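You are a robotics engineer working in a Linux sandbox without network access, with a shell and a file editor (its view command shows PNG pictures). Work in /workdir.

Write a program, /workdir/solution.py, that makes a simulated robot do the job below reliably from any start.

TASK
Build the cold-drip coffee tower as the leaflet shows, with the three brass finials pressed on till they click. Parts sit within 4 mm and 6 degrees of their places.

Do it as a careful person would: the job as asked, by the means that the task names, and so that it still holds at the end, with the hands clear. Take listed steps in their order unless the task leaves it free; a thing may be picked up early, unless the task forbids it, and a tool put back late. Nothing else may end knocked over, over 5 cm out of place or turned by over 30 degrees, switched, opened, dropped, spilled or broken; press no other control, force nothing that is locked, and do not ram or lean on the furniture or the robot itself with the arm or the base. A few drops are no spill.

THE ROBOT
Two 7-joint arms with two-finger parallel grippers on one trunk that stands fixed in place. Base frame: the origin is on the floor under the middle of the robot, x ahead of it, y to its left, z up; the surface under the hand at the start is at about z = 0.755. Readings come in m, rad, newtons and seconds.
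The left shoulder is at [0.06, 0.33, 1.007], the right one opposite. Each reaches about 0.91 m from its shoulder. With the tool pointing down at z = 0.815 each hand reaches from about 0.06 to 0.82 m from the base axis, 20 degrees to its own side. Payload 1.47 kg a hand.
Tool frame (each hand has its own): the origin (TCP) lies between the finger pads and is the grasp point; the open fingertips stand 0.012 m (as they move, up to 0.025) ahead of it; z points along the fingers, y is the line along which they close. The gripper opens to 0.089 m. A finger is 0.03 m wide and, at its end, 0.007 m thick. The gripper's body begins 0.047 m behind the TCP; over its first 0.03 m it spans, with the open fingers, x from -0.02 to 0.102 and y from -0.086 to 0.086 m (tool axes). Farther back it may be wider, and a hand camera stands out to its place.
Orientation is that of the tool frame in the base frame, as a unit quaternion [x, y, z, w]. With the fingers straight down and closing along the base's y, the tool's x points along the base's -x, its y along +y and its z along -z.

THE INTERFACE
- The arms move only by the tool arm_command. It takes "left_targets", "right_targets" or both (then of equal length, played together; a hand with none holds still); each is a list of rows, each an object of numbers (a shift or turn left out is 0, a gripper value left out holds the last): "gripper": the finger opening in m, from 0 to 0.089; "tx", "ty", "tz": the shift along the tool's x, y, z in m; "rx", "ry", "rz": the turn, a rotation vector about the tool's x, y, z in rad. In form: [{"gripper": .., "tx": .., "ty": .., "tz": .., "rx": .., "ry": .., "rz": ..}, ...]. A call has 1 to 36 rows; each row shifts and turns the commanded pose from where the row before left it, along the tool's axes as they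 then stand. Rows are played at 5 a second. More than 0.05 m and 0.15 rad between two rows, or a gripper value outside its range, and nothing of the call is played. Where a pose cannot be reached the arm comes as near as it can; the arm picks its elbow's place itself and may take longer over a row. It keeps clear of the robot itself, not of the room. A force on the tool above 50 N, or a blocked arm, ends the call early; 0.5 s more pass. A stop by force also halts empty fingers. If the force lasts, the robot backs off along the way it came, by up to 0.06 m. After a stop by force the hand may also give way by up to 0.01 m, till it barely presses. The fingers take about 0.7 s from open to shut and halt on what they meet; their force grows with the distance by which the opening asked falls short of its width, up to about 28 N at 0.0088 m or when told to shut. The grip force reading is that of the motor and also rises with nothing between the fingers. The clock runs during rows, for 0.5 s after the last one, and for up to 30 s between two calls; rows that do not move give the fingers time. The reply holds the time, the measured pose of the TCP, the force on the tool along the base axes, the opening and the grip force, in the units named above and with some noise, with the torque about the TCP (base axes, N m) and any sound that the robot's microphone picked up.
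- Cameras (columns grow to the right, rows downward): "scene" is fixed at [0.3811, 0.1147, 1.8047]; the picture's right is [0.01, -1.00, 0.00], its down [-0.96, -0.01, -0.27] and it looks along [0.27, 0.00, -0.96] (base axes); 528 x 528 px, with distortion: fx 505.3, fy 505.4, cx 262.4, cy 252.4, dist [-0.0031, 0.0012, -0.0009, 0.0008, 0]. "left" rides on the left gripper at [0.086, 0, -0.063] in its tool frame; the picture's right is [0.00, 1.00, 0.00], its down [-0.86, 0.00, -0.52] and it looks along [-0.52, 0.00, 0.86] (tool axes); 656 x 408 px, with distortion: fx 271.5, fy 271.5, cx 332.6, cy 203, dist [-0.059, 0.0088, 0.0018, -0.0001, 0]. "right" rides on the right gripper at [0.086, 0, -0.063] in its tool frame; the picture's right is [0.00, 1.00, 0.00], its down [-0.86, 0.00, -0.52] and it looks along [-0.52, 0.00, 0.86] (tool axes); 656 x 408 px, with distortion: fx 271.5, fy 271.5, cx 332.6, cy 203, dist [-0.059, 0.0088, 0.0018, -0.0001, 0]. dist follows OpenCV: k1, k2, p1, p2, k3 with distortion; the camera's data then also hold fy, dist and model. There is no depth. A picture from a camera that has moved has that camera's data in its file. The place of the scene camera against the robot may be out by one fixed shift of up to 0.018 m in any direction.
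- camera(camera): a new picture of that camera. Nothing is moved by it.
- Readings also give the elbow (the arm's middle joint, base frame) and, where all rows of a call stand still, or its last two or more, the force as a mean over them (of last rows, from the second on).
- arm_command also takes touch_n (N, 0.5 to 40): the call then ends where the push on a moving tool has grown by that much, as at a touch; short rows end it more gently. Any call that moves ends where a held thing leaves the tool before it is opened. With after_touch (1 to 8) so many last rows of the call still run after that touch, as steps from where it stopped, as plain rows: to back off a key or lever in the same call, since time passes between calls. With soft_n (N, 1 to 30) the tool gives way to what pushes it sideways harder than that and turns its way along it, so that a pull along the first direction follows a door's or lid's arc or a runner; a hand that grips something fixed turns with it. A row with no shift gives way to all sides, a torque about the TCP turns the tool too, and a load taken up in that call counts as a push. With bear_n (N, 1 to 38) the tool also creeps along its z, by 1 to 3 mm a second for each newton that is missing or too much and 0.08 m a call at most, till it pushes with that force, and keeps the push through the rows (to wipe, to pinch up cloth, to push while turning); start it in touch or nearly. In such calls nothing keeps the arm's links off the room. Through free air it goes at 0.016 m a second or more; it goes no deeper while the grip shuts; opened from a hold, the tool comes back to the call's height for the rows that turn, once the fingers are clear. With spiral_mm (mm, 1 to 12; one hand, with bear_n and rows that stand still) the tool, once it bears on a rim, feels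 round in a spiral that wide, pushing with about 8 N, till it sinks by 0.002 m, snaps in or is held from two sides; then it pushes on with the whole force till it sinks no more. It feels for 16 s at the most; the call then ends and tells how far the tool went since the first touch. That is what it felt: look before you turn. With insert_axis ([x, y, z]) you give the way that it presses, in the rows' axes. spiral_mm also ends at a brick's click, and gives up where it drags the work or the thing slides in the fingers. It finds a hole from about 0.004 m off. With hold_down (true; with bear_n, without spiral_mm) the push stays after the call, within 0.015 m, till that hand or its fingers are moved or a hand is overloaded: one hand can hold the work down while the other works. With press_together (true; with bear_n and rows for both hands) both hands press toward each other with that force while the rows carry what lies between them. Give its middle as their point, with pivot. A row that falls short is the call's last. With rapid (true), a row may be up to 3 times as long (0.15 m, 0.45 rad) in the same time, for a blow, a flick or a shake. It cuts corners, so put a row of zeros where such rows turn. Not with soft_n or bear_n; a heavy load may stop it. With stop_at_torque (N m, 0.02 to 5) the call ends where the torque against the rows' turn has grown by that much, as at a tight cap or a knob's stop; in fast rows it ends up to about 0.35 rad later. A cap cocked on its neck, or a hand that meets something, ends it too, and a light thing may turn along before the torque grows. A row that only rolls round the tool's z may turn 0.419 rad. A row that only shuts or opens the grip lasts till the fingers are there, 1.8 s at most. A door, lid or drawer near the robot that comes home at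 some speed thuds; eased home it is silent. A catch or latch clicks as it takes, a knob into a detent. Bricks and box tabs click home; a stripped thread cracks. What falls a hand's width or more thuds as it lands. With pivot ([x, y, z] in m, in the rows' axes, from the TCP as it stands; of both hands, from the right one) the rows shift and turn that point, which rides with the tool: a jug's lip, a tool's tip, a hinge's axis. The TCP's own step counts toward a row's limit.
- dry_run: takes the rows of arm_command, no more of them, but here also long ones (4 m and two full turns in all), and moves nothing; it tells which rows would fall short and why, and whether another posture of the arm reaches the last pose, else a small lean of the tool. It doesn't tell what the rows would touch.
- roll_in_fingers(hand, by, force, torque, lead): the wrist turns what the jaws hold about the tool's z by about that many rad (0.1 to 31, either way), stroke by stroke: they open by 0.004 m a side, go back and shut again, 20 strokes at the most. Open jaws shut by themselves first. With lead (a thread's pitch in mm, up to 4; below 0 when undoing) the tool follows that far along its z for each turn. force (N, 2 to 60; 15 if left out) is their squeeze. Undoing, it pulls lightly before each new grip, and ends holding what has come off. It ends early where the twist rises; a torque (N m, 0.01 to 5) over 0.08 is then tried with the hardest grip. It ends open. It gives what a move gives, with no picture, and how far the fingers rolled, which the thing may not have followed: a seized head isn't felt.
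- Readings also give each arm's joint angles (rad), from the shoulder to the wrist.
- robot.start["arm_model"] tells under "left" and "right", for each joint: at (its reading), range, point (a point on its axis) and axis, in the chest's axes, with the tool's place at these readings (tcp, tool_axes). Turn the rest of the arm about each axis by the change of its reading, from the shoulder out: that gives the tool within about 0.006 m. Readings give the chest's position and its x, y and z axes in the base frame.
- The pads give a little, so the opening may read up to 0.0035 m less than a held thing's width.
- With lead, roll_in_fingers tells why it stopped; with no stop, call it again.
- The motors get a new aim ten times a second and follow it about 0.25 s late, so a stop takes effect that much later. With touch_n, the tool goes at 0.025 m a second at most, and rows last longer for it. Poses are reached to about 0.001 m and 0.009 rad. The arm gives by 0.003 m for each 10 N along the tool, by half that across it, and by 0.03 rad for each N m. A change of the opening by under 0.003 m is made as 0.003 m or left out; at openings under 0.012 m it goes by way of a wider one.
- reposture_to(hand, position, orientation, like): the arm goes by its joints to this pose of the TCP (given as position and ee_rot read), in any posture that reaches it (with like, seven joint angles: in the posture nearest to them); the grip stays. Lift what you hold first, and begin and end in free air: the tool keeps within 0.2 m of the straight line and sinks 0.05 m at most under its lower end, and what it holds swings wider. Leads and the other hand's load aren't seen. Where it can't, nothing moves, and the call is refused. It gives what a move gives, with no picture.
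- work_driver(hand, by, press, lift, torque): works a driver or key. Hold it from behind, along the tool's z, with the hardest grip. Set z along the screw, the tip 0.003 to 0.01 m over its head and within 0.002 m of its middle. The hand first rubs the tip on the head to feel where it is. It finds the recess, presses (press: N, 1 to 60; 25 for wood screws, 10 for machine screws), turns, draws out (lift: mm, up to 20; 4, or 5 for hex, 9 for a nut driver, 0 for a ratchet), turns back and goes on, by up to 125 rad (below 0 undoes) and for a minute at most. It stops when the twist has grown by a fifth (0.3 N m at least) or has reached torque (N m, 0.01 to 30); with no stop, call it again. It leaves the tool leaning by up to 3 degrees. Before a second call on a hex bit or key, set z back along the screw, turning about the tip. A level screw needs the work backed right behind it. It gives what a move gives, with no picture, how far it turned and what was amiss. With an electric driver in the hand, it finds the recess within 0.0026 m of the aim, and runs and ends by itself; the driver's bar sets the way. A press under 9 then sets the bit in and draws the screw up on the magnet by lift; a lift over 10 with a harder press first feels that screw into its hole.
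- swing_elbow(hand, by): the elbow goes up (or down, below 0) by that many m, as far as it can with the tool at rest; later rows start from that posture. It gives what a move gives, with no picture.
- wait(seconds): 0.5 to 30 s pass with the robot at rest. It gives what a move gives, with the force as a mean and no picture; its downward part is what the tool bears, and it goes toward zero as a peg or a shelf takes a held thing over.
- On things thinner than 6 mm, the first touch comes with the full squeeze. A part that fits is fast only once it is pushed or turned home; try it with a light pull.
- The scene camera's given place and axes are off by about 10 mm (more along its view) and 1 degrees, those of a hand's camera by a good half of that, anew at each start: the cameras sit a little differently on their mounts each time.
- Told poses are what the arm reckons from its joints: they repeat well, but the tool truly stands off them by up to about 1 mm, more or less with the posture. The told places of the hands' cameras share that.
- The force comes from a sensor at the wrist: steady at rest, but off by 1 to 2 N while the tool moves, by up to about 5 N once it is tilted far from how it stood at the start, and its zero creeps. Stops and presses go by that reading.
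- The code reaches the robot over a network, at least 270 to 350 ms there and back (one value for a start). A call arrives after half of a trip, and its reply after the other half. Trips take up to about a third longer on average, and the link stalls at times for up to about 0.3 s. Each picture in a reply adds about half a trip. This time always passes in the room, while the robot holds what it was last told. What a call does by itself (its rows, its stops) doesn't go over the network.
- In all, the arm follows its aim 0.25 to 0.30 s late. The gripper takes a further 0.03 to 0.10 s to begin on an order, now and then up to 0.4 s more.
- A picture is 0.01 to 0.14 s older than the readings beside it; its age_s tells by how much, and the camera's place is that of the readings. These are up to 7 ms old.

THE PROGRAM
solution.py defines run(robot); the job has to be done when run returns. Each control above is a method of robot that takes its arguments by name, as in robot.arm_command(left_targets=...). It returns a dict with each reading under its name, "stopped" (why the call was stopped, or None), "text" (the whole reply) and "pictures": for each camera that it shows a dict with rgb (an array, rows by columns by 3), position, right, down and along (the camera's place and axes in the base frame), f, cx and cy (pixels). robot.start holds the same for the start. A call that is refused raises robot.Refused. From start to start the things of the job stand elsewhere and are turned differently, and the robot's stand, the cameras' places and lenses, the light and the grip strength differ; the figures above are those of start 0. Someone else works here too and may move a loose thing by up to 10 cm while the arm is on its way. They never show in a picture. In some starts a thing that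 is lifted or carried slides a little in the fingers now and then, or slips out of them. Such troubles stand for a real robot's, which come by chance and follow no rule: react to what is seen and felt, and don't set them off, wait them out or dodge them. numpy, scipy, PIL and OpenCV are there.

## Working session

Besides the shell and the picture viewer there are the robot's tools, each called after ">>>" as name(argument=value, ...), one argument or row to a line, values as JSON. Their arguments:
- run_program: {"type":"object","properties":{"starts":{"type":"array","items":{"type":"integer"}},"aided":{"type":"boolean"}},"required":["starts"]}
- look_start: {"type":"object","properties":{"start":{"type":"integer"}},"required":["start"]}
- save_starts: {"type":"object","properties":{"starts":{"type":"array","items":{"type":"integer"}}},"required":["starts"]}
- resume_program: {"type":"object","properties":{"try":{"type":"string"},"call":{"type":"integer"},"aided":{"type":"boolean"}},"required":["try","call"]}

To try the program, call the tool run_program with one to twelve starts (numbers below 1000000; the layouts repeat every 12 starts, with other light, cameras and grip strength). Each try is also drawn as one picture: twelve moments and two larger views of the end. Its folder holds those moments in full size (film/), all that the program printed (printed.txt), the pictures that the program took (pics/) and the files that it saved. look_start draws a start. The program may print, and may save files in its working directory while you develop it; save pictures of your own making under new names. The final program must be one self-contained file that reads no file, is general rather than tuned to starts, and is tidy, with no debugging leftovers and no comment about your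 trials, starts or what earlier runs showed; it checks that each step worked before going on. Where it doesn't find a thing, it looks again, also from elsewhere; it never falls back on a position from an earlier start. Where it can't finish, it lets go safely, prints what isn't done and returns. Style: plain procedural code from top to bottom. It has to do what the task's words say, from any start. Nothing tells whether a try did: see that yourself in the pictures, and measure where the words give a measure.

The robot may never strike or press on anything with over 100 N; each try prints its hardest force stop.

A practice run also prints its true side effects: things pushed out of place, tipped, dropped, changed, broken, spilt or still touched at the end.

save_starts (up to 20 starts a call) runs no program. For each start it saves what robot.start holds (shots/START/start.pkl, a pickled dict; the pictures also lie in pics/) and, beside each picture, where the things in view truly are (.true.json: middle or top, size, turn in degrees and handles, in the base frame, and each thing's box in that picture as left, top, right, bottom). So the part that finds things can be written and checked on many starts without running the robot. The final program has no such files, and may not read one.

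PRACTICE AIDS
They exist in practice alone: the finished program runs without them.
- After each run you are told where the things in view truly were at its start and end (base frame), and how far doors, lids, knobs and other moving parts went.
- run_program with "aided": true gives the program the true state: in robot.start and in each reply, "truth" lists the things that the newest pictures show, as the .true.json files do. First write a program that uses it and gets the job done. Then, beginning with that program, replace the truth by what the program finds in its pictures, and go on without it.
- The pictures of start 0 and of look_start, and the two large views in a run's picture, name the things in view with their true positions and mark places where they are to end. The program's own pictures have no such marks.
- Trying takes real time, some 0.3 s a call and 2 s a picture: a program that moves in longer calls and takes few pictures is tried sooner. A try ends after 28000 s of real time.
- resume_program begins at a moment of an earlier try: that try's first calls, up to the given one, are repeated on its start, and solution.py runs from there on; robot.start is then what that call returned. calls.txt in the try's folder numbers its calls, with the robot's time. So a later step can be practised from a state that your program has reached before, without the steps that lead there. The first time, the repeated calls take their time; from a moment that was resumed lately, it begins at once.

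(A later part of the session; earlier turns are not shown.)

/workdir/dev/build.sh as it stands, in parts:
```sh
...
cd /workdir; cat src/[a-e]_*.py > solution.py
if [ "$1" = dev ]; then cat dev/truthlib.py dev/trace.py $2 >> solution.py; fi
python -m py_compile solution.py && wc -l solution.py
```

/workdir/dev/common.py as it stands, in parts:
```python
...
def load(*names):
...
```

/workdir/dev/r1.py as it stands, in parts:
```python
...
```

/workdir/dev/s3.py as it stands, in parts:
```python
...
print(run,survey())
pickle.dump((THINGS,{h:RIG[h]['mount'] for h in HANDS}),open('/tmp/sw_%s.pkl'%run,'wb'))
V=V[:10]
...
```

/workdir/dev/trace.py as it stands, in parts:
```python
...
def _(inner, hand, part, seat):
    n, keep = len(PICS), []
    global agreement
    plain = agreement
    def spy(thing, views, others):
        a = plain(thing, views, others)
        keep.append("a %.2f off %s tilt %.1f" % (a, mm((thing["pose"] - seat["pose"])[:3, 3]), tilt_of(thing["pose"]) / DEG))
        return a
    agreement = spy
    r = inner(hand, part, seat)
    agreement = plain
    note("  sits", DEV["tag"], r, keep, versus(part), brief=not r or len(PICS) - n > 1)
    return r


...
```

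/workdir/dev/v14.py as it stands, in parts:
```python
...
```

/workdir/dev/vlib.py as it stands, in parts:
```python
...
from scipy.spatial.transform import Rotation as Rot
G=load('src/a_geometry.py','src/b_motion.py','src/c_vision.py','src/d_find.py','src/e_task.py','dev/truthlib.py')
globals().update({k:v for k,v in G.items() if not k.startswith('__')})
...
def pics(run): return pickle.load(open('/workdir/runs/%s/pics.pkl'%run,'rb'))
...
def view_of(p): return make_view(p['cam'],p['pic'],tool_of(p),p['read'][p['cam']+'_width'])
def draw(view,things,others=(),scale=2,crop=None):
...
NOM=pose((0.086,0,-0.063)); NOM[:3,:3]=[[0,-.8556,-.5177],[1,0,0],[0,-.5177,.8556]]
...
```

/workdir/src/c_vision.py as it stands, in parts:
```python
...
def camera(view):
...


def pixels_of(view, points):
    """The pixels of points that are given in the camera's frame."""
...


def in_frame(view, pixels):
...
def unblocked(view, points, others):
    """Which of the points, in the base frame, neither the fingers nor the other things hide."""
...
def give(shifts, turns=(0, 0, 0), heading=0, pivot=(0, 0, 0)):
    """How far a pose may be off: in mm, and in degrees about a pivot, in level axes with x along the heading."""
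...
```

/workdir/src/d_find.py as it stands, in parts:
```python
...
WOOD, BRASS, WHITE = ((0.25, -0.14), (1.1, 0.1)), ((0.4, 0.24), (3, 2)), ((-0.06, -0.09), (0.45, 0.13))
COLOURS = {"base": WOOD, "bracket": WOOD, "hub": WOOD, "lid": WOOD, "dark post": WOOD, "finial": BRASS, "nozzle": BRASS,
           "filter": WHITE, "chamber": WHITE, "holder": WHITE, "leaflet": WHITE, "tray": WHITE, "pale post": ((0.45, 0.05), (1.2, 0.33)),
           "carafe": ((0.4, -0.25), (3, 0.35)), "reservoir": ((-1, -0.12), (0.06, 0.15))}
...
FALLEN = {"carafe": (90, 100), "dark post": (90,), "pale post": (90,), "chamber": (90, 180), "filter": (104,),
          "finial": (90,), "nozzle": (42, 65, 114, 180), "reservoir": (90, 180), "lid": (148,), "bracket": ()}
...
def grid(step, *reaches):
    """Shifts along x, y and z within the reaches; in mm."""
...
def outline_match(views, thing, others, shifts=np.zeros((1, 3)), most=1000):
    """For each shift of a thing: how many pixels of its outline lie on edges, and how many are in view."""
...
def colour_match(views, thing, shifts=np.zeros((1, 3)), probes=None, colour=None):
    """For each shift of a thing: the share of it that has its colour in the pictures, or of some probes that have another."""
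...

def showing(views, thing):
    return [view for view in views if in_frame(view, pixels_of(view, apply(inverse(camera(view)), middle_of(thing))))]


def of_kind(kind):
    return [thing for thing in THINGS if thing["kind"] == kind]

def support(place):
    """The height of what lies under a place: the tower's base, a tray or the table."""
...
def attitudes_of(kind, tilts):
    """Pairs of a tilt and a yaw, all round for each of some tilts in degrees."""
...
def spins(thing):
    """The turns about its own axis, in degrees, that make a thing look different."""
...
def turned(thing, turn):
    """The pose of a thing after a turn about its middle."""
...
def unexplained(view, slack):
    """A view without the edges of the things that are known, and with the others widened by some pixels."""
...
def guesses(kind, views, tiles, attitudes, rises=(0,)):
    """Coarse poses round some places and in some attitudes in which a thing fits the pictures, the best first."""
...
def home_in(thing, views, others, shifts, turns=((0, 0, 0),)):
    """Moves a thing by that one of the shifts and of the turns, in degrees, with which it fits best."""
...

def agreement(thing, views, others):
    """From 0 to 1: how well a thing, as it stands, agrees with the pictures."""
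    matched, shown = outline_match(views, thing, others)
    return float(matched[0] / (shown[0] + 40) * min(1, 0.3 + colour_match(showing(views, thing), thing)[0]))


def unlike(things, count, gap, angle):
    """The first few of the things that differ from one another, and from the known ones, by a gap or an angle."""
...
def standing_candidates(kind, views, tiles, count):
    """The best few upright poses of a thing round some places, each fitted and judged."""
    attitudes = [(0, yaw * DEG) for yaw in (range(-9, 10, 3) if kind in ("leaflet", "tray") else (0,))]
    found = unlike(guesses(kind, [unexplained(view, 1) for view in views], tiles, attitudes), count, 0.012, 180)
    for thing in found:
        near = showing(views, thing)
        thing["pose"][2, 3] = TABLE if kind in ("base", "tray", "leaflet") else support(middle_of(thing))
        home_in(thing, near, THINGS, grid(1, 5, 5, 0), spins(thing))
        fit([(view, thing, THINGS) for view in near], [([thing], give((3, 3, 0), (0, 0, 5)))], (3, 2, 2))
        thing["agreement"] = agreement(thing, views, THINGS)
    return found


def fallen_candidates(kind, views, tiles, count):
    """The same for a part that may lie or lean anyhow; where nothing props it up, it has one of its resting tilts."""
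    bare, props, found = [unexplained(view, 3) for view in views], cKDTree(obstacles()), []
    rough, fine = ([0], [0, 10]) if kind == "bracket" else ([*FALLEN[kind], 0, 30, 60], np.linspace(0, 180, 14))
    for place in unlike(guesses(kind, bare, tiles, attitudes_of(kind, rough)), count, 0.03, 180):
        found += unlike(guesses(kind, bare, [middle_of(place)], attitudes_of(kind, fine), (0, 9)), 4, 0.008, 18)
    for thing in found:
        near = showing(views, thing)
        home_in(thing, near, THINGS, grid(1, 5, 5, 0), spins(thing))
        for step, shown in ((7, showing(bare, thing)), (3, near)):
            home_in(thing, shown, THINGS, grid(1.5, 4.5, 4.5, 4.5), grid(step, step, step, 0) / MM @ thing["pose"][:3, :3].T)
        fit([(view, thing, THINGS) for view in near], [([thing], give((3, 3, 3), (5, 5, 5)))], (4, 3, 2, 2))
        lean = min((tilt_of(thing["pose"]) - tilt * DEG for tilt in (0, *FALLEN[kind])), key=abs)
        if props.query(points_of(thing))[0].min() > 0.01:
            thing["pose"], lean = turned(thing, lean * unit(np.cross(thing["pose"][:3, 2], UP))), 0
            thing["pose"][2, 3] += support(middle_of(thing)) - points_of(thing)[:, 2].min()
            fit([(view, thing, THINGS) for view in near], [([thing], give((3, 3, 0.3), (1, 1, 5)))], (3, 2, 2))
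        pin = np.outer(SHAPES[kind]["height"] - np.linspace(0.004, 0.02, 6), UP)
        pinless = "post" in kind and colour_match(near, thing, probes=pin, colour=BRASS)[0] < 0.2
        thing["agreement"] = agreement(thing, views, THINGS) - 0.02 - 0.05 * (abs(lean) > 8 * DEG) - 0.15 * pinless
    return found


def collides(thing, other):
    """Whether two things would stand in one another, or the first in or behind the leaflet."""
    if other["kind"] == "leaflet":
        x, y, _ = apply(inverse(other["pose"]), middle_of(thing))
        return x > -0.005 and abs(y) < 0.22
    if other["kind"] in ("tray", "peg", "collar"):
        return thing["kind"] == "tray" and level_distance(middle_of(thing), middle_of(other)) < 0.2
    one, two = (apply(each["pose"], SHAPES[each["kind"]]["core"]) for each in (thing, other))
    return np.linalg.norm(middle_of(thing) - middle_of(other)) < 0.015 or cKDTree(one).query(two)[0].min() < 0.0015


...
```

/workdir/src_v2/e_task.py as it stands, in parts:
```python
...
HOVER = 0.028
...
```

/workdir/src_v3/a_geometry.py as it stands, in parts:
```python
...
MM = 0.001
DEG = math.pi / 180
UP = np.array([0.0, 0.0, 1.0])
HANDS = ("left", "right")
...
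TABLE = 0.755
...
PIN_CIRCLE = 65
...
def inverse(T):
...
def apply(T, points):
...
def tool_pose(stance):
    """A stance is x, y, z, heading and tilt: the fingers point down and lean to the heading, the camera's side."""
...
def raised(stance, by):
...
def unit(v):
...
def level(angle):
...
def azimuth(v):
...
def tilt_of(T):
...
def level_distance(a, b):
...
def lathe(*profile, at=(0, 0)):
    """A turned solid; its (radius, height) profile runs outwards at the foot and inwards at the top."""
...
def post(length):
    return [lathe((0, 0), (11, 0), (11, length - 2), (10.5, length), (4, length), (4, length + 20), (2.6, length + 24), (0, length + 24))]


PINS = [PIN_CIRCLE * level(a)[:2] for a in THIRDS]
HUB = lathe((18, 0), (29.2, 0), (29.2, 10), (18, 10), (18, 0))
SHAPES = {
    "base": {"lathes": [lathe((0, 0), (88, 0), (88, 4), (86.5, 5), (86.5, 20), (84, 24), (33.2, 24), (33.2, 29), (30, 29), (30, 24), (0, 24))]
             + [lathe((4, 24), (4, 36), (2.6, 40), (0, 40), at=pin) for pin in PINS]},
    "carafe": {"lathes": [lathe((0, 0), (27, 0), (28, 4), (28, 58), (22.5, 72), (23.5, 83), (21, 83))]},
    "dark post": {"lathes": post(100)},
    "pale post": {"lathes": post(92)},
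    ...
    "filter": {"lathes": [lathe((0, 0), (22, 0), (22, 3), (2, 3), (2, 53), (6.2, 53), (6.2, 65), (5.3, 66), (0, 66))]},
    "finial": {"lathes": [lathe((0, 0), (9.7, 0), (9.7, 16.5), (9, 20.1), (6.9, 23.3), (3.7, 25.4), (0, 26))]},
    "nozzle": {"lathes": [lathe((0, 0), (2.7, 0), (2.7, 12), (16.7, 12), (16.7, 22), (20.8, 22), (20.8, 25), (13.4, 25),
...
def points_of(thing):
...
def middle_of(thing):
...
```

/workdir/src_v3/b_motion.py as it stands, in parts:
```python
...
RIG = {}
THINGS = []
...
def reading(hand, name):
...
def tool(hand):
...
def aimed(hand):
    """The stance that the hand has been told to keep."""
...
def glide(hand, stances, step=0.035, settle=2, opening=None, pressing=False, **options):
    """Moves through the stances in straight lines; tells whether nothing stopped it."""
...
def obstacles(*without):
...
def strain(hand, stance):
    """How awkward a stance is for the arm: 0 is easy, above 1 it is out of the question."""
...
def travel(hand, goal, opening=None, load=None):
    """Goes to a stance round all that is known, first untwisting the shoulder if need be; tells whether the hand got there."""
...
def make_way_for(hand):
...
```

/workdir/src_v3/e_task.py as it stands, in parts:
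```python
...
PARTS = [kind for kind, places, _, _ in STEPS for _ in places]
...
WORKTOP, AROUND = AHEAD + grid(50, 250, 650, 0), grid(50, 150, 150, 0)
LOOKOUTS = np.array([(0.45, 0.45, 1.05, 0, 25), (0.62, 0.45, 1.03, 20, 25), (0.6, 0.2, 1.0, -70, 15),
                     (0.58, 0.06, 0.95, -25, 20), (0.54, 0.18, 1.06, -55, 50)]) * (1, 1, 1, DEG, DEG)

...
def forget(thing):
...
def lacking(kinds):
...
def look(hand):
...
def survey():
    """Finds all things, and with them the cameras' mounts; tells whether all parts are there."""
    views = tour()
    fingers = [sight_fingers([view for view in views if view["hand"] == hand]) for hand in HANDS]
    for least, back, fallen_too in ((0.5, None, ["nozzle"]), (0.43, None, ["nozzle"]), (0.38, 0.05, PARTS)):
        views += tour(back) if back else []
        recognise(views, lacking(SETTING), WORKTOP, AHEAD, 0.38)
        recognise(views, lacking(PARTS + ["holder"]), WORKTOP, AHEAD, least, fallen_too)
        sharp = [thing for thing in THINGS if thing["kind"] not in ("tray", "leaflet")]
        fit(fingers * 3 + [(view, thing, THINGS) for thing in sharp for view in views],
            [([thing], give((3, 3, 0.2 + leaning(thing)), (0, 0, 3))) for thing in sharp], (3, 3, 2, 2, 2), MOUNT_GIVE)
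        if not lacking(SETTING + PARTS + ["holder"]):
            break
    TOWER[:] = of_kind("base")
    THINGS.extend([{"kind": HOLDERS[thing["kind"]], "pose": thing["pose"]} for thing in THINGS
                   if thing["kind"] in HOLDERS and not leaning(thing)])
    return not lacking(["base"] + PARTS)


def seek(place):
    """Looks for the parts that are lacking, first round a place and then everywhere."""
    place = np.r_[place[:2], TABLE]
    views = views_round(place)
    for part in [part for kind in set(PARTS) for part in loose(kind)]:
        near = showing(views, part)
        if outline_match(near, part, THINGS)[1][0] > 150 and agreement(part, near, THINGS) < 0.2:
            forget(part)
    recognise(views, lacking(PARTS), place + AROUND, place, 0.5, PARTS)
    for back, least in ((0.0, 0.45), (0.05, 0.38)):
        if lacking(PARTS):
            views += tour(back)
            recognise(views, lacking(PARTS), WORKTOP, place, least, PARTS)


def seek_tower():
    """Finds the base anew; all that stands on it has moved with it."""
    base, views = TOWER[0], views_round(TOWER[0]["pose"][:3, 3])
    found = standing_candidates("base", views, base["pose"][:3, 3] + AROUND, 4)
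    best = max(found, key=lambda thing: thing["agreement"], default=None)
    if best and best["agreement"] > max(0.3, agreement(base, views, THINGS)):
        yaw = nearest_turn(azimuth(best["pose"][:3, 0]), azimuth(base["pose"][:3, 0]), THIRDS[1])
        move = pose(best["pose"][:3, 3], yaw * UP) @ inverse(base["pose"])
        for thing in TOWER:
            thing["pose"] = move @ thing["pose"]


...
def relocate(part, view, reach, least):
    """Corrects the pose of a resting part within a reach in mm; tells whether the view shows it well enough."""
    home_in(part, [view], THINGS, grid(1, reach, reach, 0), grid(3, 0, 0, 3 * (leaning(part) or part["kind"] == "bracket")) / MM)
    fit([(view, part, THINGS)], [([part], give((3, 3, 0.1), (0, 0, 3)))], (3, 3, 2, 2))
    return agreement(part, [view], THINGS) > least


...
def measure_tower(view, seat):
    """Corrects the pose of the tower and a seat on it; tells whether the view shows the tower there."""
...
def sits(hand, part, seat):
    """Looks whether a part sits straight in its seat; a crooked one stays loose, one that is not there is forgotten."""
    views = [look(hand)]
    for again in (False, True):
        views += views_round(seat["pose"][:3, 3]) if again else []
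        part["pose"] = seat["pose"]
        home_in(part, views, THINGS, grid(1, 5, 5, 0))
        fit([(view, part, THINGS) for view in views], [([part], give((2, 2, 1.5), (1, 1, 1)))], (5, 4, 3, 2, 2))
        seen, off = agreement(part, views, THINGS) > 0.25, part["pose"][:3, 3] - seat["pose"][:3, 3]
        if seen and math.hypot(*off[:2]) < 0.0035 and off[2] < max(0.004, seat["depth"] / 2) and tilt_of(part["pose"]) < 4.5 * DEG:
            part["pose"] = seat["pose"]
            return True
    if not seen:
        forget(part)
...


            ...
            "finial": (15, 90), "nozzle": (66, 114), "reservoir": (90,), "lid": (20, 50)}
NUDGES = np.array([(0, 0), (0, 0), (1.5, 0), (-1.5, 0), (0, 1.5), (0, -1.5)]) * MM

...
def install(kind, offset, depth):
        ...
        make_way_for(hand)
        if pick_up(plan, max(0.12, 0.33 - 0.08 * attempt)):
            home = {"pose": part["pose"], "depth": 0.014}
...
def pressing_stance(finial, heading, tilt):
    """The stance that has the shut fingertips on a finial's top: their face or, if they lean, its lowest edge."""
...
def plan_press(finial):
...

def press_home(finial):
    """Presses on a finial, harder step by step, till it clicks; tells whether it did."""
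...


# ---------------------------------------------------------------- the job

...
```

```bash
cd /workdir/dev; cat > s8.py <<'E'
from vlib import *
for run in sys.argv[1:]:
    P=pics(run); S=[p for p in P if 'survey' in p['tag']]
    T,M=pickle.load(open('/tmp/sw_%s.pkl'%run,'rb'))
    for h in HANDS: RIG[h]={'mount':M[h]}
    V=[view_of(q) for q in S][:10]; THINGS[:]=T
    for t in T:
        if t['kind'] in ('dark post','pale post','chamber'):
            N=showing(V,t)
            print(run[4:],t['kind'],np.round(middle_of(t)*1000),'%.2f'%agreement(t,V,THINGS),[(V.index(v) if False else [i for i,w in enumerate(V) if w is v][0],'%.2f'%(lambda m,s:m[0]/s[0])(*outline_match([v],t,THINGS)),'%.2f'%colour_match([v],t)[0]) for v in N])
E
OMP_NUM_THREADS=1 python s8.py 010_start214 010_start204 010_start208; python v14.py 010_start214 0 1 2 3 >/dev/null
```

```text
start214 dark post [687. 376. 822.] 0.80 [(1, '0.81', '0.90'), (2, '0.96', '1.00'), (4, '0.00', '0.13')]
start214 dark post [683. 466. 822.] 0.80 [(0, '0.89', '0.94'), (1, '0.86', '0.87'), (2, '0.95', '1.00')]
start214 pale post [738. 333. 818.] 0.76 [(1, '0.79', '0.80'), (2, '0.81', '0.87'), (4, '0.75', '0.77')]
start214 chamber [ 717. -153.  794.] 0.58 [(4, '0.62', '1.00'), (6, '0.60', '0.60'), (7, '0.64', '1.00'), (8, '0.50', '0.93'), (9, '0.59', '1.00')]
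start214 pale post [734. 423. 818.] 0.52 [(1, '0.73', '0.77'), (2, '0.00', '0.00'), (4, '0.86', '0.59')]
start214 pale post [730. 521. 818.] 0.47 [(1, '0.65', '0.87'), (2, '0.00', '0.05')]
start214 dark post [679. 571. 822.] 0.69 [(0, '0.87', '0.94'), (1, '0.69', '0.80')]
start204 dark post [689. 328. 822.] 0.79 [(0, '0.93', '1.00'), (1, '0.82', '0.87'), (2, '0.93', '0.60'), (4, '0.61', '0.23'), (9, '0.92', '1.00')]
start204 pale post [740. 284. 818.] 0.74 [(1, '0.78', '0.83'), (2, '0.79', '0.90'), (4, '0.62', '0.80'), (9, '0.77', '1.00')]
start204 dark post [687. 418. 822.] 0.75 [(0, '0.92', '1.00'), (1, '0.78', '0.90'), (2, '0.96', '0.73')]
start204 dark post [684. 523. 822.] 0.71 [(0, '0.90', '1.00'), (1, '0.75', '0.73'), (2, '0.78', '1.00')]
start204 pale post [737. 374. 818.] 0.67 [(1, '0.77', '0.73'), (2, '0.71', '0.57'), (4, '0.75', '0.60')]
start204 pale post [735. 472. 818.] 0.42 [(1, '0.62', '0.93'), (2, '0.00', '0.00')]
start204 chamber [ 711. -206.  794.] 0.43 [(4, '0.56', '1.00'), (6, '0.42', '0.83'), (7, '0.38', '1.00'), (8, '0.42', '1.00'), (9, '0.42', '1.00')]
start208 dark post [636. 270. 822.] 0.72 [(0, '0.67', '0.90'), (1, '0.71', '0.90'), (2, '0.75', '0.87'), (3, '0.80', '0.93'), (4, '0.89', '1.00'), (9, '0.75', '0.86')]
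start208 pale post [683. 223. 818.] 0.73 [(0, '0.66', '0.62'), (1, '0.80', '0.93'), (2, '0.73', '0.93'), (3, '0.77', '0.90'), (4, '0.66', '0.83'), (9, '0.76', '0.90')]
start208 pale post [688. 313. 818.] 0.70 [(0, '0.78', '0.81'), (1, '0.73', '0.93'), (2, '0.71', '0.63'), (3, '0.87', '1.00'), (4, '0.60', '0.30')]
start208 dark post [641. 360. 822.] 0.70 [(0, '0.68', '0.90'), (1, '0.75', '0.93'), (2, '0.69', '0.87'), (4, '0.00', '0.27')]
start208 dark post [646. 465. 822.] 0.65 [(0, '0.73', '0.90'), (1, '0.73', '0.83'), (2, '0.60', '0.75')]
start208 chamber [ 660. -240.  794.] 0.54 [(4, '0.49', '0.87'), (5, '0.56', '1.00'), (6, '0.52', '1.00'), (7, '0.61', '1.00'), (8, '0.56', '1.00'), (9, '0.54', '1.00')]
start208 pale post [692. 411. 818.] 0.42 [(1, '0.61', '0.93'), (2, '0.00', '0.00'), (4, '0.91', '0.22')]
```

View /workdir/v/ev.png

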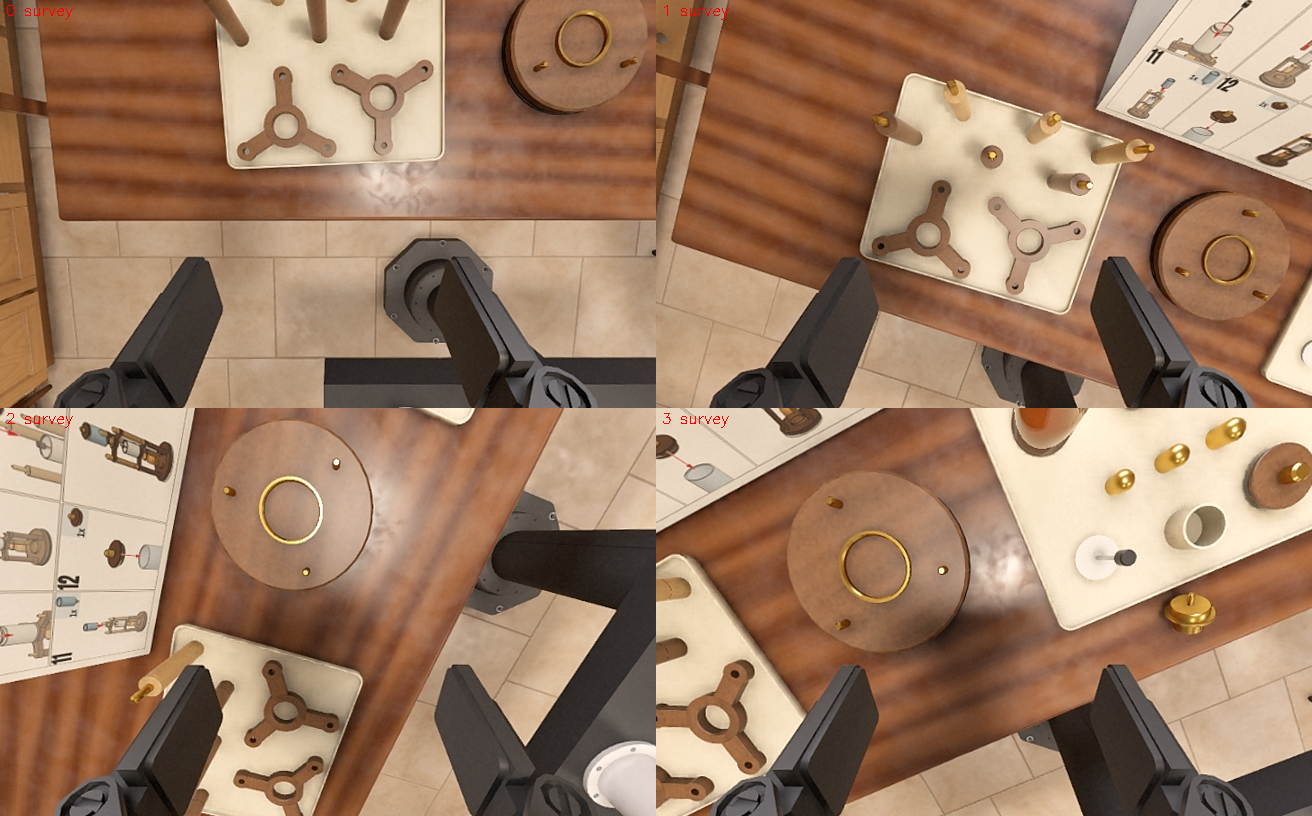

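```bash
cd /workdir/dev; cat > c1.py <<'E'
from vlib import *
P=pics('010_start214'); v0=view_of(P[0])
for h in HANDS: RIG[h]={'mount':NOM}
def cover(L,back=0):
    V=[]
    for hand,side in zip(HANDS,(1,-1)):
        for st in np.array(L)*(1,1,1,DEG,DEG)*(1,side,1,side,1)+(-back,0,back,0,0):
            V.append({**v0,'hand':hand,'tool':tool_pose(st)})
            if side==1: print('strain %.2f'%strain(hand,st),end=' ')
    print()
    for x in np.arange(.85,.39,-.05):
        row=''
        for y in np.arange(.7,-.01,-.05):
            p=np.array([[x,y,.8]])
            row+='%d '%sum(in_frame(v,pixels_of(v,apply(inverse(camera(v)),p)))[0] and unblocked(v,p,())[0] and np.linalg.norm(camera(v)[:3,3]-p)<.55 for v in V)
        print('%.2f'%x,row)
cover([(0.45, 0.45, 1.05, 0, 25), (0.62, 0.45, 1.03, 20, 25), (0.6, 0.2, 1.0, -70, 15),(0.58, 0.06, 0.95, -25, 20), (0.54, 0.18, 1.06, -55, 50)])
cover([(0.45, 0.45, 1.05, 0, 25), (0.6, 0.55, 1.02, -15, 35), (0.62, 0.42, 1.03, 20, 25), (0.6, 0.2, 1.0, -70, 15),(0.58, 0.06, 0.95, -25, 20), (0.54, 0.18, 1.06, -55, 50)])
cover([(0.47, 0.48, 1.02, 0, 42), (0.62, 0.45, 1.03, 20, 25), (0.6, 0.2, 1.0, -70, 15),(0.58, 0.06, 0.95, -25, 20), (0.54, 0.18, 1.06, -55, 50)])
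E
OMP_NUM_THREADS=1 python c1.py
```

```text
strain 0.00 strain 0.00 strain 0.00 strain 0.07 strain 0.19 
0.85 0 0 0 1 2 2 3 3 3 3 3 3 1 2 2 
0.80 0 1 1 1 2 3 3 3 3 4 4 4 3 2 2 
0.75 1 1 1 1 1 2 3 3 3 4 4 5 5 3 2 
0.70 2 2 2 2 2 2 2 2 4 4 6 6 6 4 4 
0.65 2 2 2 2 3 3 3 4 4 5 6 7 7 6 4 
0.60 2 2 2 2 3 3 4 5 5 4 7 7 7 6 4 
0.55 2 2 2 2 3 4 4 3 5 3 5 7 6 6 4 
0.50 2 2 2 2 2 3 3 3 3 4 6 6 6 6 6 
0.45 2 2 1 1 2 3 3 3 3 4 7 6 6 6 4 
0.40 2 2 1 1 2 2 3 3 1 1 4 6 5 5 4 
strain 0.00 strain 0.00 strain 0.00 strain 0.00 strain 0.07 strain 0.19 
0.85 1 1 1 2 2 3 4 4 3 3 3 3 1 2 2 
0.80 1 1 2 2 3 4 4 4 4 5 5 5 4 2 2 
0.75 2 2 2 2 2 3 4 4 4 5 5 6 5 3 2 
0.70 3 3 3 3 3 3 3 3 5 5 7 7 6 5 4 
0.65 3 3 3 3 4 4 4 5 5 6 7 8 7 6 5 
0.60 2 3 3 3 4 4 5 6 6 5 8 7 7 6 6 
0.55 2 3 3 3 4 5 5 4 6 4 6 6 7 6 4 
0.50 3 3 3 2 3 3 3 4 4 5 7 6 6 6 6 
0.45 2 2 3 2 2 4 3 4 4 5 7 6 6 6 4 
0.40 2 2 2 1 2 3 3 3 2 2 4 6 5 5 4 
strain 0.58 strain 0.00 strain 0.00 strain 0.07 strain 0.19 
0.85 0 0 0 1 2 2 3 3 3 3 3 3 1 2 2 
0.80 1 2 2 2 3 4 4 4 4 5 5 4 3 2 2 
0.75 2 2 2 2 2 3 4 4 4 5 5 6 5 3 2 
0.70 2 2 2 2 2 2 2 2 4 4 6 6 6 4 4 
0.65 2 2 2 2 3 3 3 4 4 5 6 7 7 6 4 
0.60 2 2 2 2 3 3 4 5 5 4 7 7 7 6 4 
0.55 2 2 2 2 3 4 4 3 5 3 5 7 6 6 4 
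0.50 2 2 2 2 2 3 3 3 3 4 6 6 5 5 6 
0.45 2 1 1 1 2 3 3 2 3 4 7 6 5 5 4 
0.40 2 1 1 1 2 2 3 2 0 1 4 6 4 4 4 
```

```bash
cd /workdir; python - <<'E'
def sub(path, *pairs):
    s=open(path).read()
    for a,b in pairs:
        assert s.count(a)==1,(path,a,s.count(a))
        s=s.replace(a,b)
    open(path,'w').write(s)
sub('src/a_geometry.py',
('''    return [lathe((0, 0), (11, 0), (11, length - 2), (10.5, length), (4, length), (4, length + 20), (2.6, length + 24), (0, length + 24))]''',
'''    return [lathe(*BORE, (11, 0), (11, length - 2), (10.5, length), (4, length), (4, length + 20), (2.6, length + 24), (0, length + 24))]'''),
('''PINS = [PIN_CIRCLE''','''BORE = ((0, 15), (4.4, 15), (4.4, 0))
PINS = [PIN_CIRCLE'''),
('''lathe((0, 0), (9.7, 0), (9.7, 16.5)''','''lathe(*BORE, (9.7, 0), (9.7, 16.5)'''))
sub('src/d_find.py',
('''def showing(views, thing):
    return [view for view in views if in_frame(view, pixels_of(view, apply(inverse(camera(view)), middle_of(thing))))]
''','''def showing(views, thing):
    """The views that have the middle of a thing in the frame and clear of the fingers."""
    middle = middle_of(thing)
    return [view for view in views if in_frame(view, pixels_of(view, apply(inverse(camera(view)), middle)))
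            and unblocked(view, middle[None], ())[0]]
'''),
('''def agreement(thing, views, others):
    """From 0 to 1: how well a thing, as it stands, agrees with the pictures."""
    matched, shown = outline_match(views, thing, others)
    return float(matched[0] / (shown[0] + 40) * min(1, 0.3 + colour_match(showing(views, thing), thing)[0]))
''','''def traced(thing, views):
    """From 0 to 1: how well the outline of a thing, as it stands, lies on the edges of the pictures."""
    matched, shown = outline_match(views, thing, THINGS)
    return float(matched[0] / (shown[0] + 40))


def agreement(thing, views):
    """The same, less where the colour is wrong."""
    return traced(thing, views) * min(1, 0.3 + colour_match(showing(views, thing), thing)[0])
'''),
('''        thing["agreement"] = agreement(thing, views, THINGS)
    return found
''','''        thing["agreement"] = agreement(thing, views)
    return found
'''),
)
s=open('src/d_find.py').read()
a=s.index('def fallen_candidates'); b=s.index('def collides')
s=s[:a]+'''def fit_fallen(thing, views, bare, props):
    """Fits and judges a part that may lie or lean anyhow; where nothing props it up, it has one of its resting tilts."""
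    kind, near = thing["kind"], showing(views, thing)
    home_in(thing, near, THINGS, grid(1, 5, 5, 0), spins(thing))
    for step, shown in ((7, showing(bare, thing)), (3, near)):
        home_in(thing, shown, THINGS, grid(1.5, 4.5, 4.5, 4.5), grid(step, step, step, 0) / MM @ thing["pose"][:3, :3].T)
    fit([(view, thing, THINGS) for view in near], [([thing], give((3, 3, 3), (5, 5, 5)))], (4, 3, 2, 2))
    lean = min((tilt_of(thing["pose"]) - tilt * DEG for tilt in (0, *FALLEN[kind])), key=abs)
    if props.query(points_of(thing))[0].min() > 0.01:
        thing["pose"], lean = turned(thing, lean * unit(np.cross(thing["pose"][:3, 2], UP))), 0
        thing["pose"][2, 3] += support(middle_of(thing)) - points_of(thing)[:, 2].min()
        fit([(view, thing, THINGS) for view in near], [([thing], give((3, 3, 0.3), (1, 1, 5)))], (3, 2, 2))
    pin = np.outer(SHAPES[kind]["height"] - np.linspace(0.004, 0.02, 6), UP)
    pinless = "post" in kind and colour_match(near, thing, probes=pin, colour=BRASS)[0] < 0.2
    thing["agreement"] = agreement(thing, views) - 0.02 - 0.05 * (abs(lean) > 8 * DEG) - 0.15 * pinless
    return thing


def fallen_candidates(kind, views, tiles, count):
    """The best few poses of a fallen part round some places; the very best are also tried end for end."""
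    bare, props, found = [unexplained(view, 3) for view in views], cKDTree(obstacles()), []
    rough, fine = ([0], [0, 10]) if kind == "bracket" else ([*FALLEN[kind], 0, 30, 60], np.linspace(0, 180, 14))
    for place in unlike(guesses(kind, bare, tiles, attitudes_of(kind, rough)), count, 0.03, 180):
        for thing in unlike(guesses(kind, bare, [middle_of(place)], attitudes_of(kind, fine), (0, 9)), 4, 0.008, 18):
            found.append(fit_fallen(thing, views, bare, props))
    for thing in sorted(found, key=lambda thing: -thing["agreement"])[:0 if kind == "bracket" else 2]:
        across = level(azimuth(thing["pose"][:3, 2]) + math.pi / 2)
        found.append(fit_fallen({"kind": kind, "pose": turned(thing, math.pi * across)}, views, bare, props))
    return found


'''+s[b:]
open('src/d_find.py','w').write(s)
sub('src/e_task.py',
('''LOOKOUTS = np.array([(0.45, 0.45, 1.05, 0, 25), (0.62, 0.45, 1.03, 20, 25), (0.6, 0.2, 1.0, -70, 15),
                     (0.58, 0.06, 0.95, -25, 20), (0.54, 0.18, 1.06, -55, 50)])''',
'''LOOKOUTS = np.array([(0.45, 0.45, 1.05, 0, 25), (0.6, 0.55, 1.02, -15, 35), (0.62, 0.42, 1.03, 20, 25),
                     (0.6, 0.2, 1.0, -70, 15), (0.58, 0.06, 0.95, -25, 20), (0.54, 0.18, 1.06, -55, 50)])'''),
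('''((0.5, None, ["nozzle"]), (0.43, None, ["nozzle"]), (0.38, 0.05, PARTS)):''','''((0.5, None, ["nozzle"]), (0.41, None, ["nozzle"]), (0.38, 0.05, PARTS), (0.3, None, ())):'''),
('''agreement(part, near, THINGS) < 0.2:''','''traced(part, near) < 0.22:'''),
('''max(0.3, agreement(base, views, THINGS))''','''max(0.3, agreement(base, views))'''),
('''    return agreement(part, [view], THINGS) > least
''','''    return traced(part, [view]) > least
'''),
('''    for again in (False, True):
''','''    for again, least in ((False, 0.42), (True, 0.33)):
'''),
('''agreement(part, views, THINGS) > 0.25,''','''traced(part, views) > least,'''),
('''max(0.12, 0.33 - 0.08 * attempt)''','''max(0.15, 0.25 - 0.02 * attempt)'''),
('''                seek_tower()
                continue
''','''                seek_tower()
                forget(part)
                seek(last_seen)
                continue
'''),
)
s=open('src/e_task.py').read()
a=s.index('def press_home'); b=s.index('# ---------------------------------------------------------------- the job')
s=s[:a]+'''def push_down(hand):
    """Pushes down from a touch, harder each time, till a click comes; the hardest pushes are short, as the arm will not keep them up."""
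    touching, unloaded = aimed(hand), reading(hand, "contact_force")[2]
    for depth in np.arange(4, 65, 4) * MM:
        kept = min(depth, 0.024)
        if not glide(hand, [raised(touching, -by) for by in (depth, depth, kept)], step=0.045, pressing=True):
            return
        next_push = (reading(hand, "contact_force")[2] - unloaded) * (depth + 0.004) / kept
        if RIG["clicked"] or next_push > HARDEST_PUSH or tool(hand)[2, 3] < touching[2] - 0.006:
            break
    glide(hand, [touching], step=0.008, pressing=True)


def press_home(finial):
    """Presses on a finial till it clicks; tells whether it did."""
    for _ in range(4):
        if RIG["clicked"]:
            break
        hand, stance = plan_press(finial)
        make_way_for(hand)
        if travel(hand, raised(stance, HOVER), 0.0):
            measure_tower(look(hand), {"pose": finial["pose"]})
            stance = pressing_stance(finial, *stance[3:])
            if not glide(hand, [raised(stance, 0.015), raised(stance, -0.006)], step=0.003, settle=0, touch_n=3):
                push_down(hand)
            glide(hand, [raised(stance, HOVER)], step=0.01)
    return RIG["clicked"]


'''+s[b:]
s=s.replace('''NUDGES = np.array''','''HARDEST_PUSH = 43
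NUDGES = np.array''')
open('src/e_task.py','w').write(s)
s=open('dev/trace.py').read()
s=s.replace('agreement(part, [view], THINGS)','traced(part, [view])').replace('global agreement','global traced').replace('plain = agreement','plain = traced').replace('def spy(thing, views, others)','def spy(thing, views)').replace('plain(thing, views, others)','plain(thing, views)').replace('agreement = spy','traced = spy').replace('agreement = plain','traced = plain')
open('dev/trace.py','w').write(s)
E
grep -n "agreement(" src/*.py dev/trace.py dev/mock2.py; sed -i 's/agreement(\([a-z]*\),\([A-Za-z\[]*\]\?\),THINGS)/agreement(\1,\2)/g' dev/r1.py dev/s3.py dev/s8.py; grep -n "agreement(" dev/r1.py dev/s3.py dev/s8.py | cut -c1-100; cat dev/mock2.py | head -80
```

```text
src/d_find.py:149:def agreement(thing, views):
src/d_find.py:174:        thing["agreement"] = agreement(thing, views)
src/d_find.py:192:    thing["agreement"] = agreement(thing, views) - 0.02 - 0.05 * (abs(lean) > 8 * DEG) - 0.15 * pinless
src/e_task.py:108:    if best and best["agreement"] > max(0.3, agreement(base, views)):
dev/r1.py:12:    print(run,a,kind,'a %.2f'%agreement(part,[v]),'colour %.2f'%colour_match([v],part)[
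dev/s3.py:17:print('true',[(t['kind'][:6],round(t['agreement'],2),round(agreement(t,V),2),round(base
dev/s8.py:10:            print(run[4:],t['kind'],np.round(middle_of(t)*1000),'%.2f'%agreement(t,V),[
import sys; sys.path.insert(0,'/workdir/dev')
from common import *
from scipy.spatial.transform import Rotation as Rot
import os
os.makedirs('/tmp/mock',exist_ok=True)
g=load('solution.py')
class R:
    Refused=ValueError
    def __init__(s,n):
        s.start=pickle.load(open(f'/workdir/shots/{n}/start.pkl','rb')); s.start['truth']=json.load(open(f'/workdir/shots/{n}/pics/000_scene.true.json'))['things']
        s.r={k:v for k,v in s.start.items() if k not in('arm_model',)}; s.r['text']=''; s.r['stopped']=None
    def reposture_to(s,hand,position,orientation,like):
        s.r[hand+'_position']=position; s.r[hand+'_ee_rot']=orientation; s.r[hand+'_joint angles']=like; return s.r
    def swing_elbow(s,hand,by): return s.r
    def arm_command(s,left_targets=None,right_targets=None,**k):
        h='left' if left_targets else 'right'; rows=left_targets or right_targets
        p=np.array(s.r[h+'_position']); Q=Rot.from_quat(s.r[h+'_ee_rot'])
        assert len(rows)<=36
        for r in rows:
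            t=[r.get(k,0) for k in('tx','ty','tz')]; w=[r.get(k,0) for k in('rx','ry','rz')]
            assert np.linalg.norm(t)<=.05 and np.linalg.norm(w)<=.15,(t,w)
            p=p+Q.apply(t); Q=Q*Rot.from_rotvec(w); s.r['time']+=.2
            if 'gripper' in r: s.r[h+'_width']=r['gripper']+.009*(len(rows)==2); s.r[h+'_finger_force']=20
        s.r['time']+=.8
        s.r['stopped']='touch' if k.get('touch_n') in(3,4) and len(rows)<36 else None
        s.r['heard']='snap' if len(rows)==4 and abs(rows[0].get('tz',0))<.002 else None
        if s.r['stopped']: p=p+[0,0,.01 if k['touch_n']==4 else .006]
        s.r[h+'_position']=p; s.r[h+'_ee_rot']=Q.as_quat(); s.r[h+'_elbow']=g['arm_posture'](h,g['pose'](p,Q.as_rotvec()))[5]; return s.r
    def camera(s,camera): return s.start
n=int(sys.argv[1]); r=R(n); os.chdir('/tmp/mock')
def survey():
    g['tour']()
    run=[x for x in sorted(glob.glob('/tmp/sv_*.pkl')) if int(x.split('start')[1][:-4])%12==n][0]
    T=pickle.load(open(run,'rb'))[0]; b=[t for t in T if t['kind']=='base'][0]['pose'][:3,3]
    T+=[{'kind':'leaflet','pose':g['pose'](b+[.135,0,0])}]+[{'kind':'tray','pose':g['pose'](b+[-.025,y,0])} for y in(-.3,.3)]
    for k in g['lacking'].__call__(g['PARTS']) if g['THINGS'].extend(T) is None else (): T2={'kind':k,'pose':g['pose']((b[0]+.03+.04*(k=='pale post'),b[1]+.43-.05*(k=='pale post'),.76))}; g['THINGS'].append(T2)
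    g['TOWER'][:]=g['of_kind']('base'); return True
g['survey']=survey
g['relocate']=lambda *a:True
g['measure_grip']=lambda *a:None
g['measure_tower']=lambda *a:True
def sits(hand,part,seat): part['pose']=seat['pose']; return True
g['sits']=sits
t=time.time(); g['run'](r); print(time.time()-t, r.r['time'])
print('\n'.join(l for l in g['LOG'] if '==' in l))
```

```bash
cd /workdir/dev; cat > s9.py <<'E'
"local seek offline without truth: RUN time time ...; draws the best candidate"
from vlib import *
ims=[]
for a in sys.argv[1:]:
    if not a.replace('.','').isdigit(): run=a; P=pics(run); continue
    when=float(a)
    k=max(i for i,p in enumerate(P) if p['read']['time']<=when+.06); S=[p for p in P[k-2:k+1] if p['cam']==P[k]['cam']]
    for h in HANDS: RIG[h]={'mount':[q for q in P if q['cam']==h][-1]['mount']}
    THINGS[:]=S[-1]['things']; V=[view_of(p) for p in S]; want=lacking(PARTS)
    if not want:
        kind=P[k]['tag'].split(' ',1)[1].split('#')[0]
        forget(min([t for t,tw in zip(THINGS,S[-1]['tower']) if t['kind']==kind and not tw],key=lambda t:level_distance(middle_of(t),V[-1]['tool'][:3,3]))); want=[kind]
    place=np.mean([apply(camera(v),[0,0,(camera(v)[2,3]-TABLE)/-camera(v)[2,2]]) for v in V],axis=0); place[2]=TABLE
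    t0=time.time()
    for kind in set(want):
        C=[c for c in standing_candidates(kind,V,place+AROUND,4)+fallen_candidates(kind,V,place+AROUND,5) if not any(collides(c,o) for o in THINGS)]
        C.sort(key=lambda c:-c['agreement'])
        print(run[4:],when,kind,'%.0fs'%(time.time()-t0),' | '.join('%.2f %s tilt %.0f az %.0f'%(c['agreement'],np.round(middle_of(c)*1000),tilt_of(c['pose'])/DEG,azimuth(c['pose'][:3,2])/DEG) for c in C[:5]),flush=True)
        if C: ims.append(np.hstack([draw(v,C[:1],THINGS,scale=3,crop=400 if SHAPES[kind]['reach']<.03 else 800)[::1 if SHAPES[kind]['reach']<.03 else 2,::1 if SHAPES[kind]['reach']<.03 else 2] for v in (V*2)[:3]]))
if ims: cv2.imwrite('/workdir/v/ev.png',np.vstack(ims)[:,:,::-1])
E
OMP_NUM_THREADS=1 python s9.py 010_start204 774.7 1085.4 422.2
```

```text
start204 774.7 finial 3s 0.33 [ 625. -181.  768.] tilt 98 az -87 | 0.26 [ 629. -178.  773.] tilt 0 az 0 | 0.23 [ 627. -179.  762.] tilt 77 az 83 | 0.22 [ 626. -180.  772.] tilt 114 az -89 | 0.22 [ 627. -180.  764.] tilt 117 az 84
start204 1085.4 finial 3s 0.40 [ 628. -180.  770.] tilt 90 az -95 | 0.38 [ 628. -180.  770.] tilt 90 az -94 | 0.29 [ 627. -177.  770.] tilt 90 az 93 | 0.28 [ 628. -179.  770.] tilt 90 az 84 | 0.28 [ 628. -176.  770.] tilt 90 az 85
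start204 422.2 pale post 8s 0.70 [739. 284. 818.] tilt 0 az 0 | 0.68 [739. 284. 818.] tilt 0 az 112 | 0.63 [740. 285. 817.] tilt 2 az -116 | 0.62 [739. 285. 818.] tilt 1 az -61 | 0.61 [739. 283. 818.] tilt 2 az 88
```

View /workdir/v/ev.png

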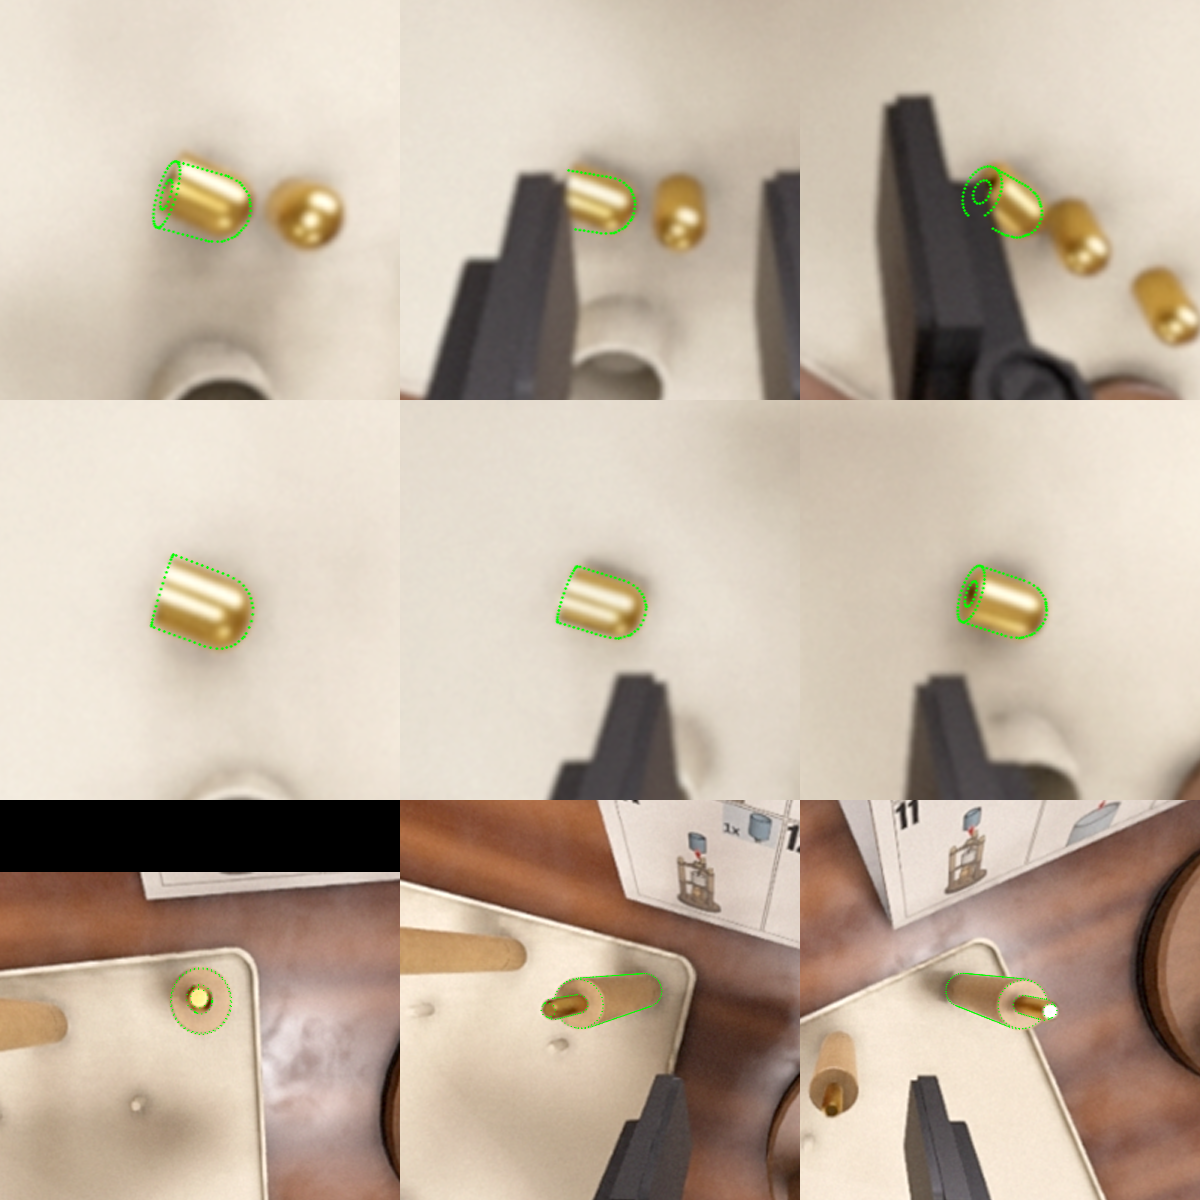

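```bash
cd /workdir/dev; export OMP_NUM_THREADS=1; (python s5.py 009_start100 009_start101 009_start102 008_start0 008_start3 > /tmp/a.txt 2>&1 & python s5.py 009_start103 009_start104 009_start105 008_start10 008_start25 > /tmp/b.txt 2>&1; wait); cat /tmp/a.txt /tmp/b.txt
```

```text
start100 461.1 ['finial'] 3s 0.77 tilt 0/0 err [-1. -0.  0.] | 0.30 tilt 90/0 err [-3. -3. -4.]
start100 550.3 ['finial'] 3s 0.54 tilt 88/0 err [   5. -233. -237.] | 0.40 tilt 76/0 err [   7. -231. -237.]
start100 677.7 ['finial'] 4s 0.55 tilt 90/0 err [-106. -115. -239.] | 0.34 tilt 90/0 err [-107. -117. -239.]
start101 142.5 ['dark post'] 41s 0.74 tilt 0/0 err [-0.  1.  0.] | 0.15 tilt 91/0 err [ 83.   9. -58.]
start101 242.7 ['dark post'] 48s 0.67 tilt 89/90 err [-0.  0.  1.] | 0.39 tilt 90/90 err [22. 10.  1.]
start101 328.6 ['bracket'] 2s 0.62 tilt 0/0 err [-10. -14.   0.]
start101 394.7 ['chamber'] 32s 0.66 tilt 0/0 err [-0.  0.  0.] | 0.36 tilt 180/0 err [-0.  0. -0.]
start101 468.5 ['filter'] 23s 0.64 tilt 21/21 err [-0.  1.  2.] | 0.18 tilt 0/21 err [-175.   99.   -5.]
start101 1077.2 ['filter'] 15s 0.08 tilt 97/21 err [ -37. -360.   -9.] | 0.05 tilt 135/21 err [ -20. -184.   10.]
start102 433.9 ['pale post'] 5s 0.72 tilt 0/0 err [-1.  1.  0.] | 0.17 tilt 180/0 err [-0.  0. -8.]
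start102 613.5 ['finial'] 3s 0.71 tilt 0/0 err [ -83. -347. -231.] | 0.27 tilt 90/0 err [ -85. -345. -235.]
start102 718.4 ['finial'] 4s 0.75 tilt 0/0 err [ -80. -298. -231.] | 0.29 tilt 90/0 err [ -80. -298. -234.]
start102 806.9 ['nozzle'] 3s 0.53 tilt 113/114 err [-0.  0.  0.] | 0.38 tilt 65/114 err [-6. -4. -2.]
start102 1075.8 ['lid'] 16s 0.57 tilt 76/75 err [-1. -1. -2.] | 0.23 tilt 120/75 err [147. 219. -12.]
start3 256.4 ['chamber'] 31s 0.54 tilt 0/0 err [ 0. -0.  0.] | 0.23 tilt 179/0 err [-2.  1. -0.]
start3 661.4 ['nozzle'] 5s 0.68 tilt 42/43 err [1. 0. 0.] | 0.43 tilt 170/43 err [ 3. -2.  7.]
start3 907.9 ['lid'] 18s 0.80 tilt 0/0 err [ 1. -1.  0.] | 0.40 tilt 148/0 err [ 1. -1.  2.]
start103 461.4 ['finial'] 5s 0.75 tilt 0/0 err [ 1. -1.  0.] | 0.26 tilt 90/0 err [-2. -4. -4.]
start103 606.8 ['finial'] 3s 0.70 tilt 0/0 err [ -63. -381. -231.] | 0.24 tilt 90/0 err [ -67. -383. -234.]
start104 325.9 ['chamber'] 27s 0.63 tilt 51/51 err [ 1. -0.  0.] | 0.45 tilt 129/51 err [4. 9. 7.]
start104 988.4 ['chamber'] 22s 0.27 tilt 90/51 err [ 164. -617.   -8.] | 0.23 tilt 89/51 err [ 123. -618.   -7.]
start105 110.3 ['carafe'] 41s 0.73 tilt 0/0 err [-0. -0.  0.] | 0.34 tilt 35/0 err [ -1. -25.   3.]
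start105 186.1 ['dark post'] 40s 0.67 tilt 86/86 err [-1. -0. -2.] | 0.41 tilt 94/86 err [-11.  21.  -3.]
start105 261.1 ['dark post'] 34s 0.64 tilt 0/0 err [-1. -0.  0.] | 0.15 tilt 90/0 err [-222.   62.  -56.]
start105 385.7 ['dark post'] 35s 0.65 tilt 97/99 err [-1.  1. -1.] | 0.38 tilt 82/99 err [-11.  22.   3.]
start105 561.0 ['bracket'] 2s 0.56 tilt 4/0 err [ -9. -15.   0.]
start105 628.8 ['chamber'] 28s 0.62 tilt 0/0 err [ 1. -0.  0.] | 0.28 tilt 180/0 err [ 0. -2.  0.]
start105 707.5 ['filter'] 27s 0.57 tilt 104/104 err [-0. -1. -0.] | 0.22 tilt 34/104 err [20. 51. 33.]
start105 857.5 ['pale post'] 23s 0.66 tilt 71/70 err [-0. -0. -1.] | 0.49 tilt 109/70 err [ 17.  15. -10.]
start105 1024.8 ['pale post', 'pale post'] 11s 0.72 tilt 0/0 err [-0.  0.  0.] | 0.36 tilt 179/0 err [  0.   0. -10.]
start105 1198.5 ['pale post'] 26s 0.58 tilt 70/70 err [-1. -0. -1.] | 0.40 tilt 108/70 err [ 16.  15. -11.]
start10 101.0 ['carafe'] 34s 0.71 tilt 0/0 err [ 1. -0.  0.] | 0.27 tilt 165/0 err [128.  57.   3.]
```

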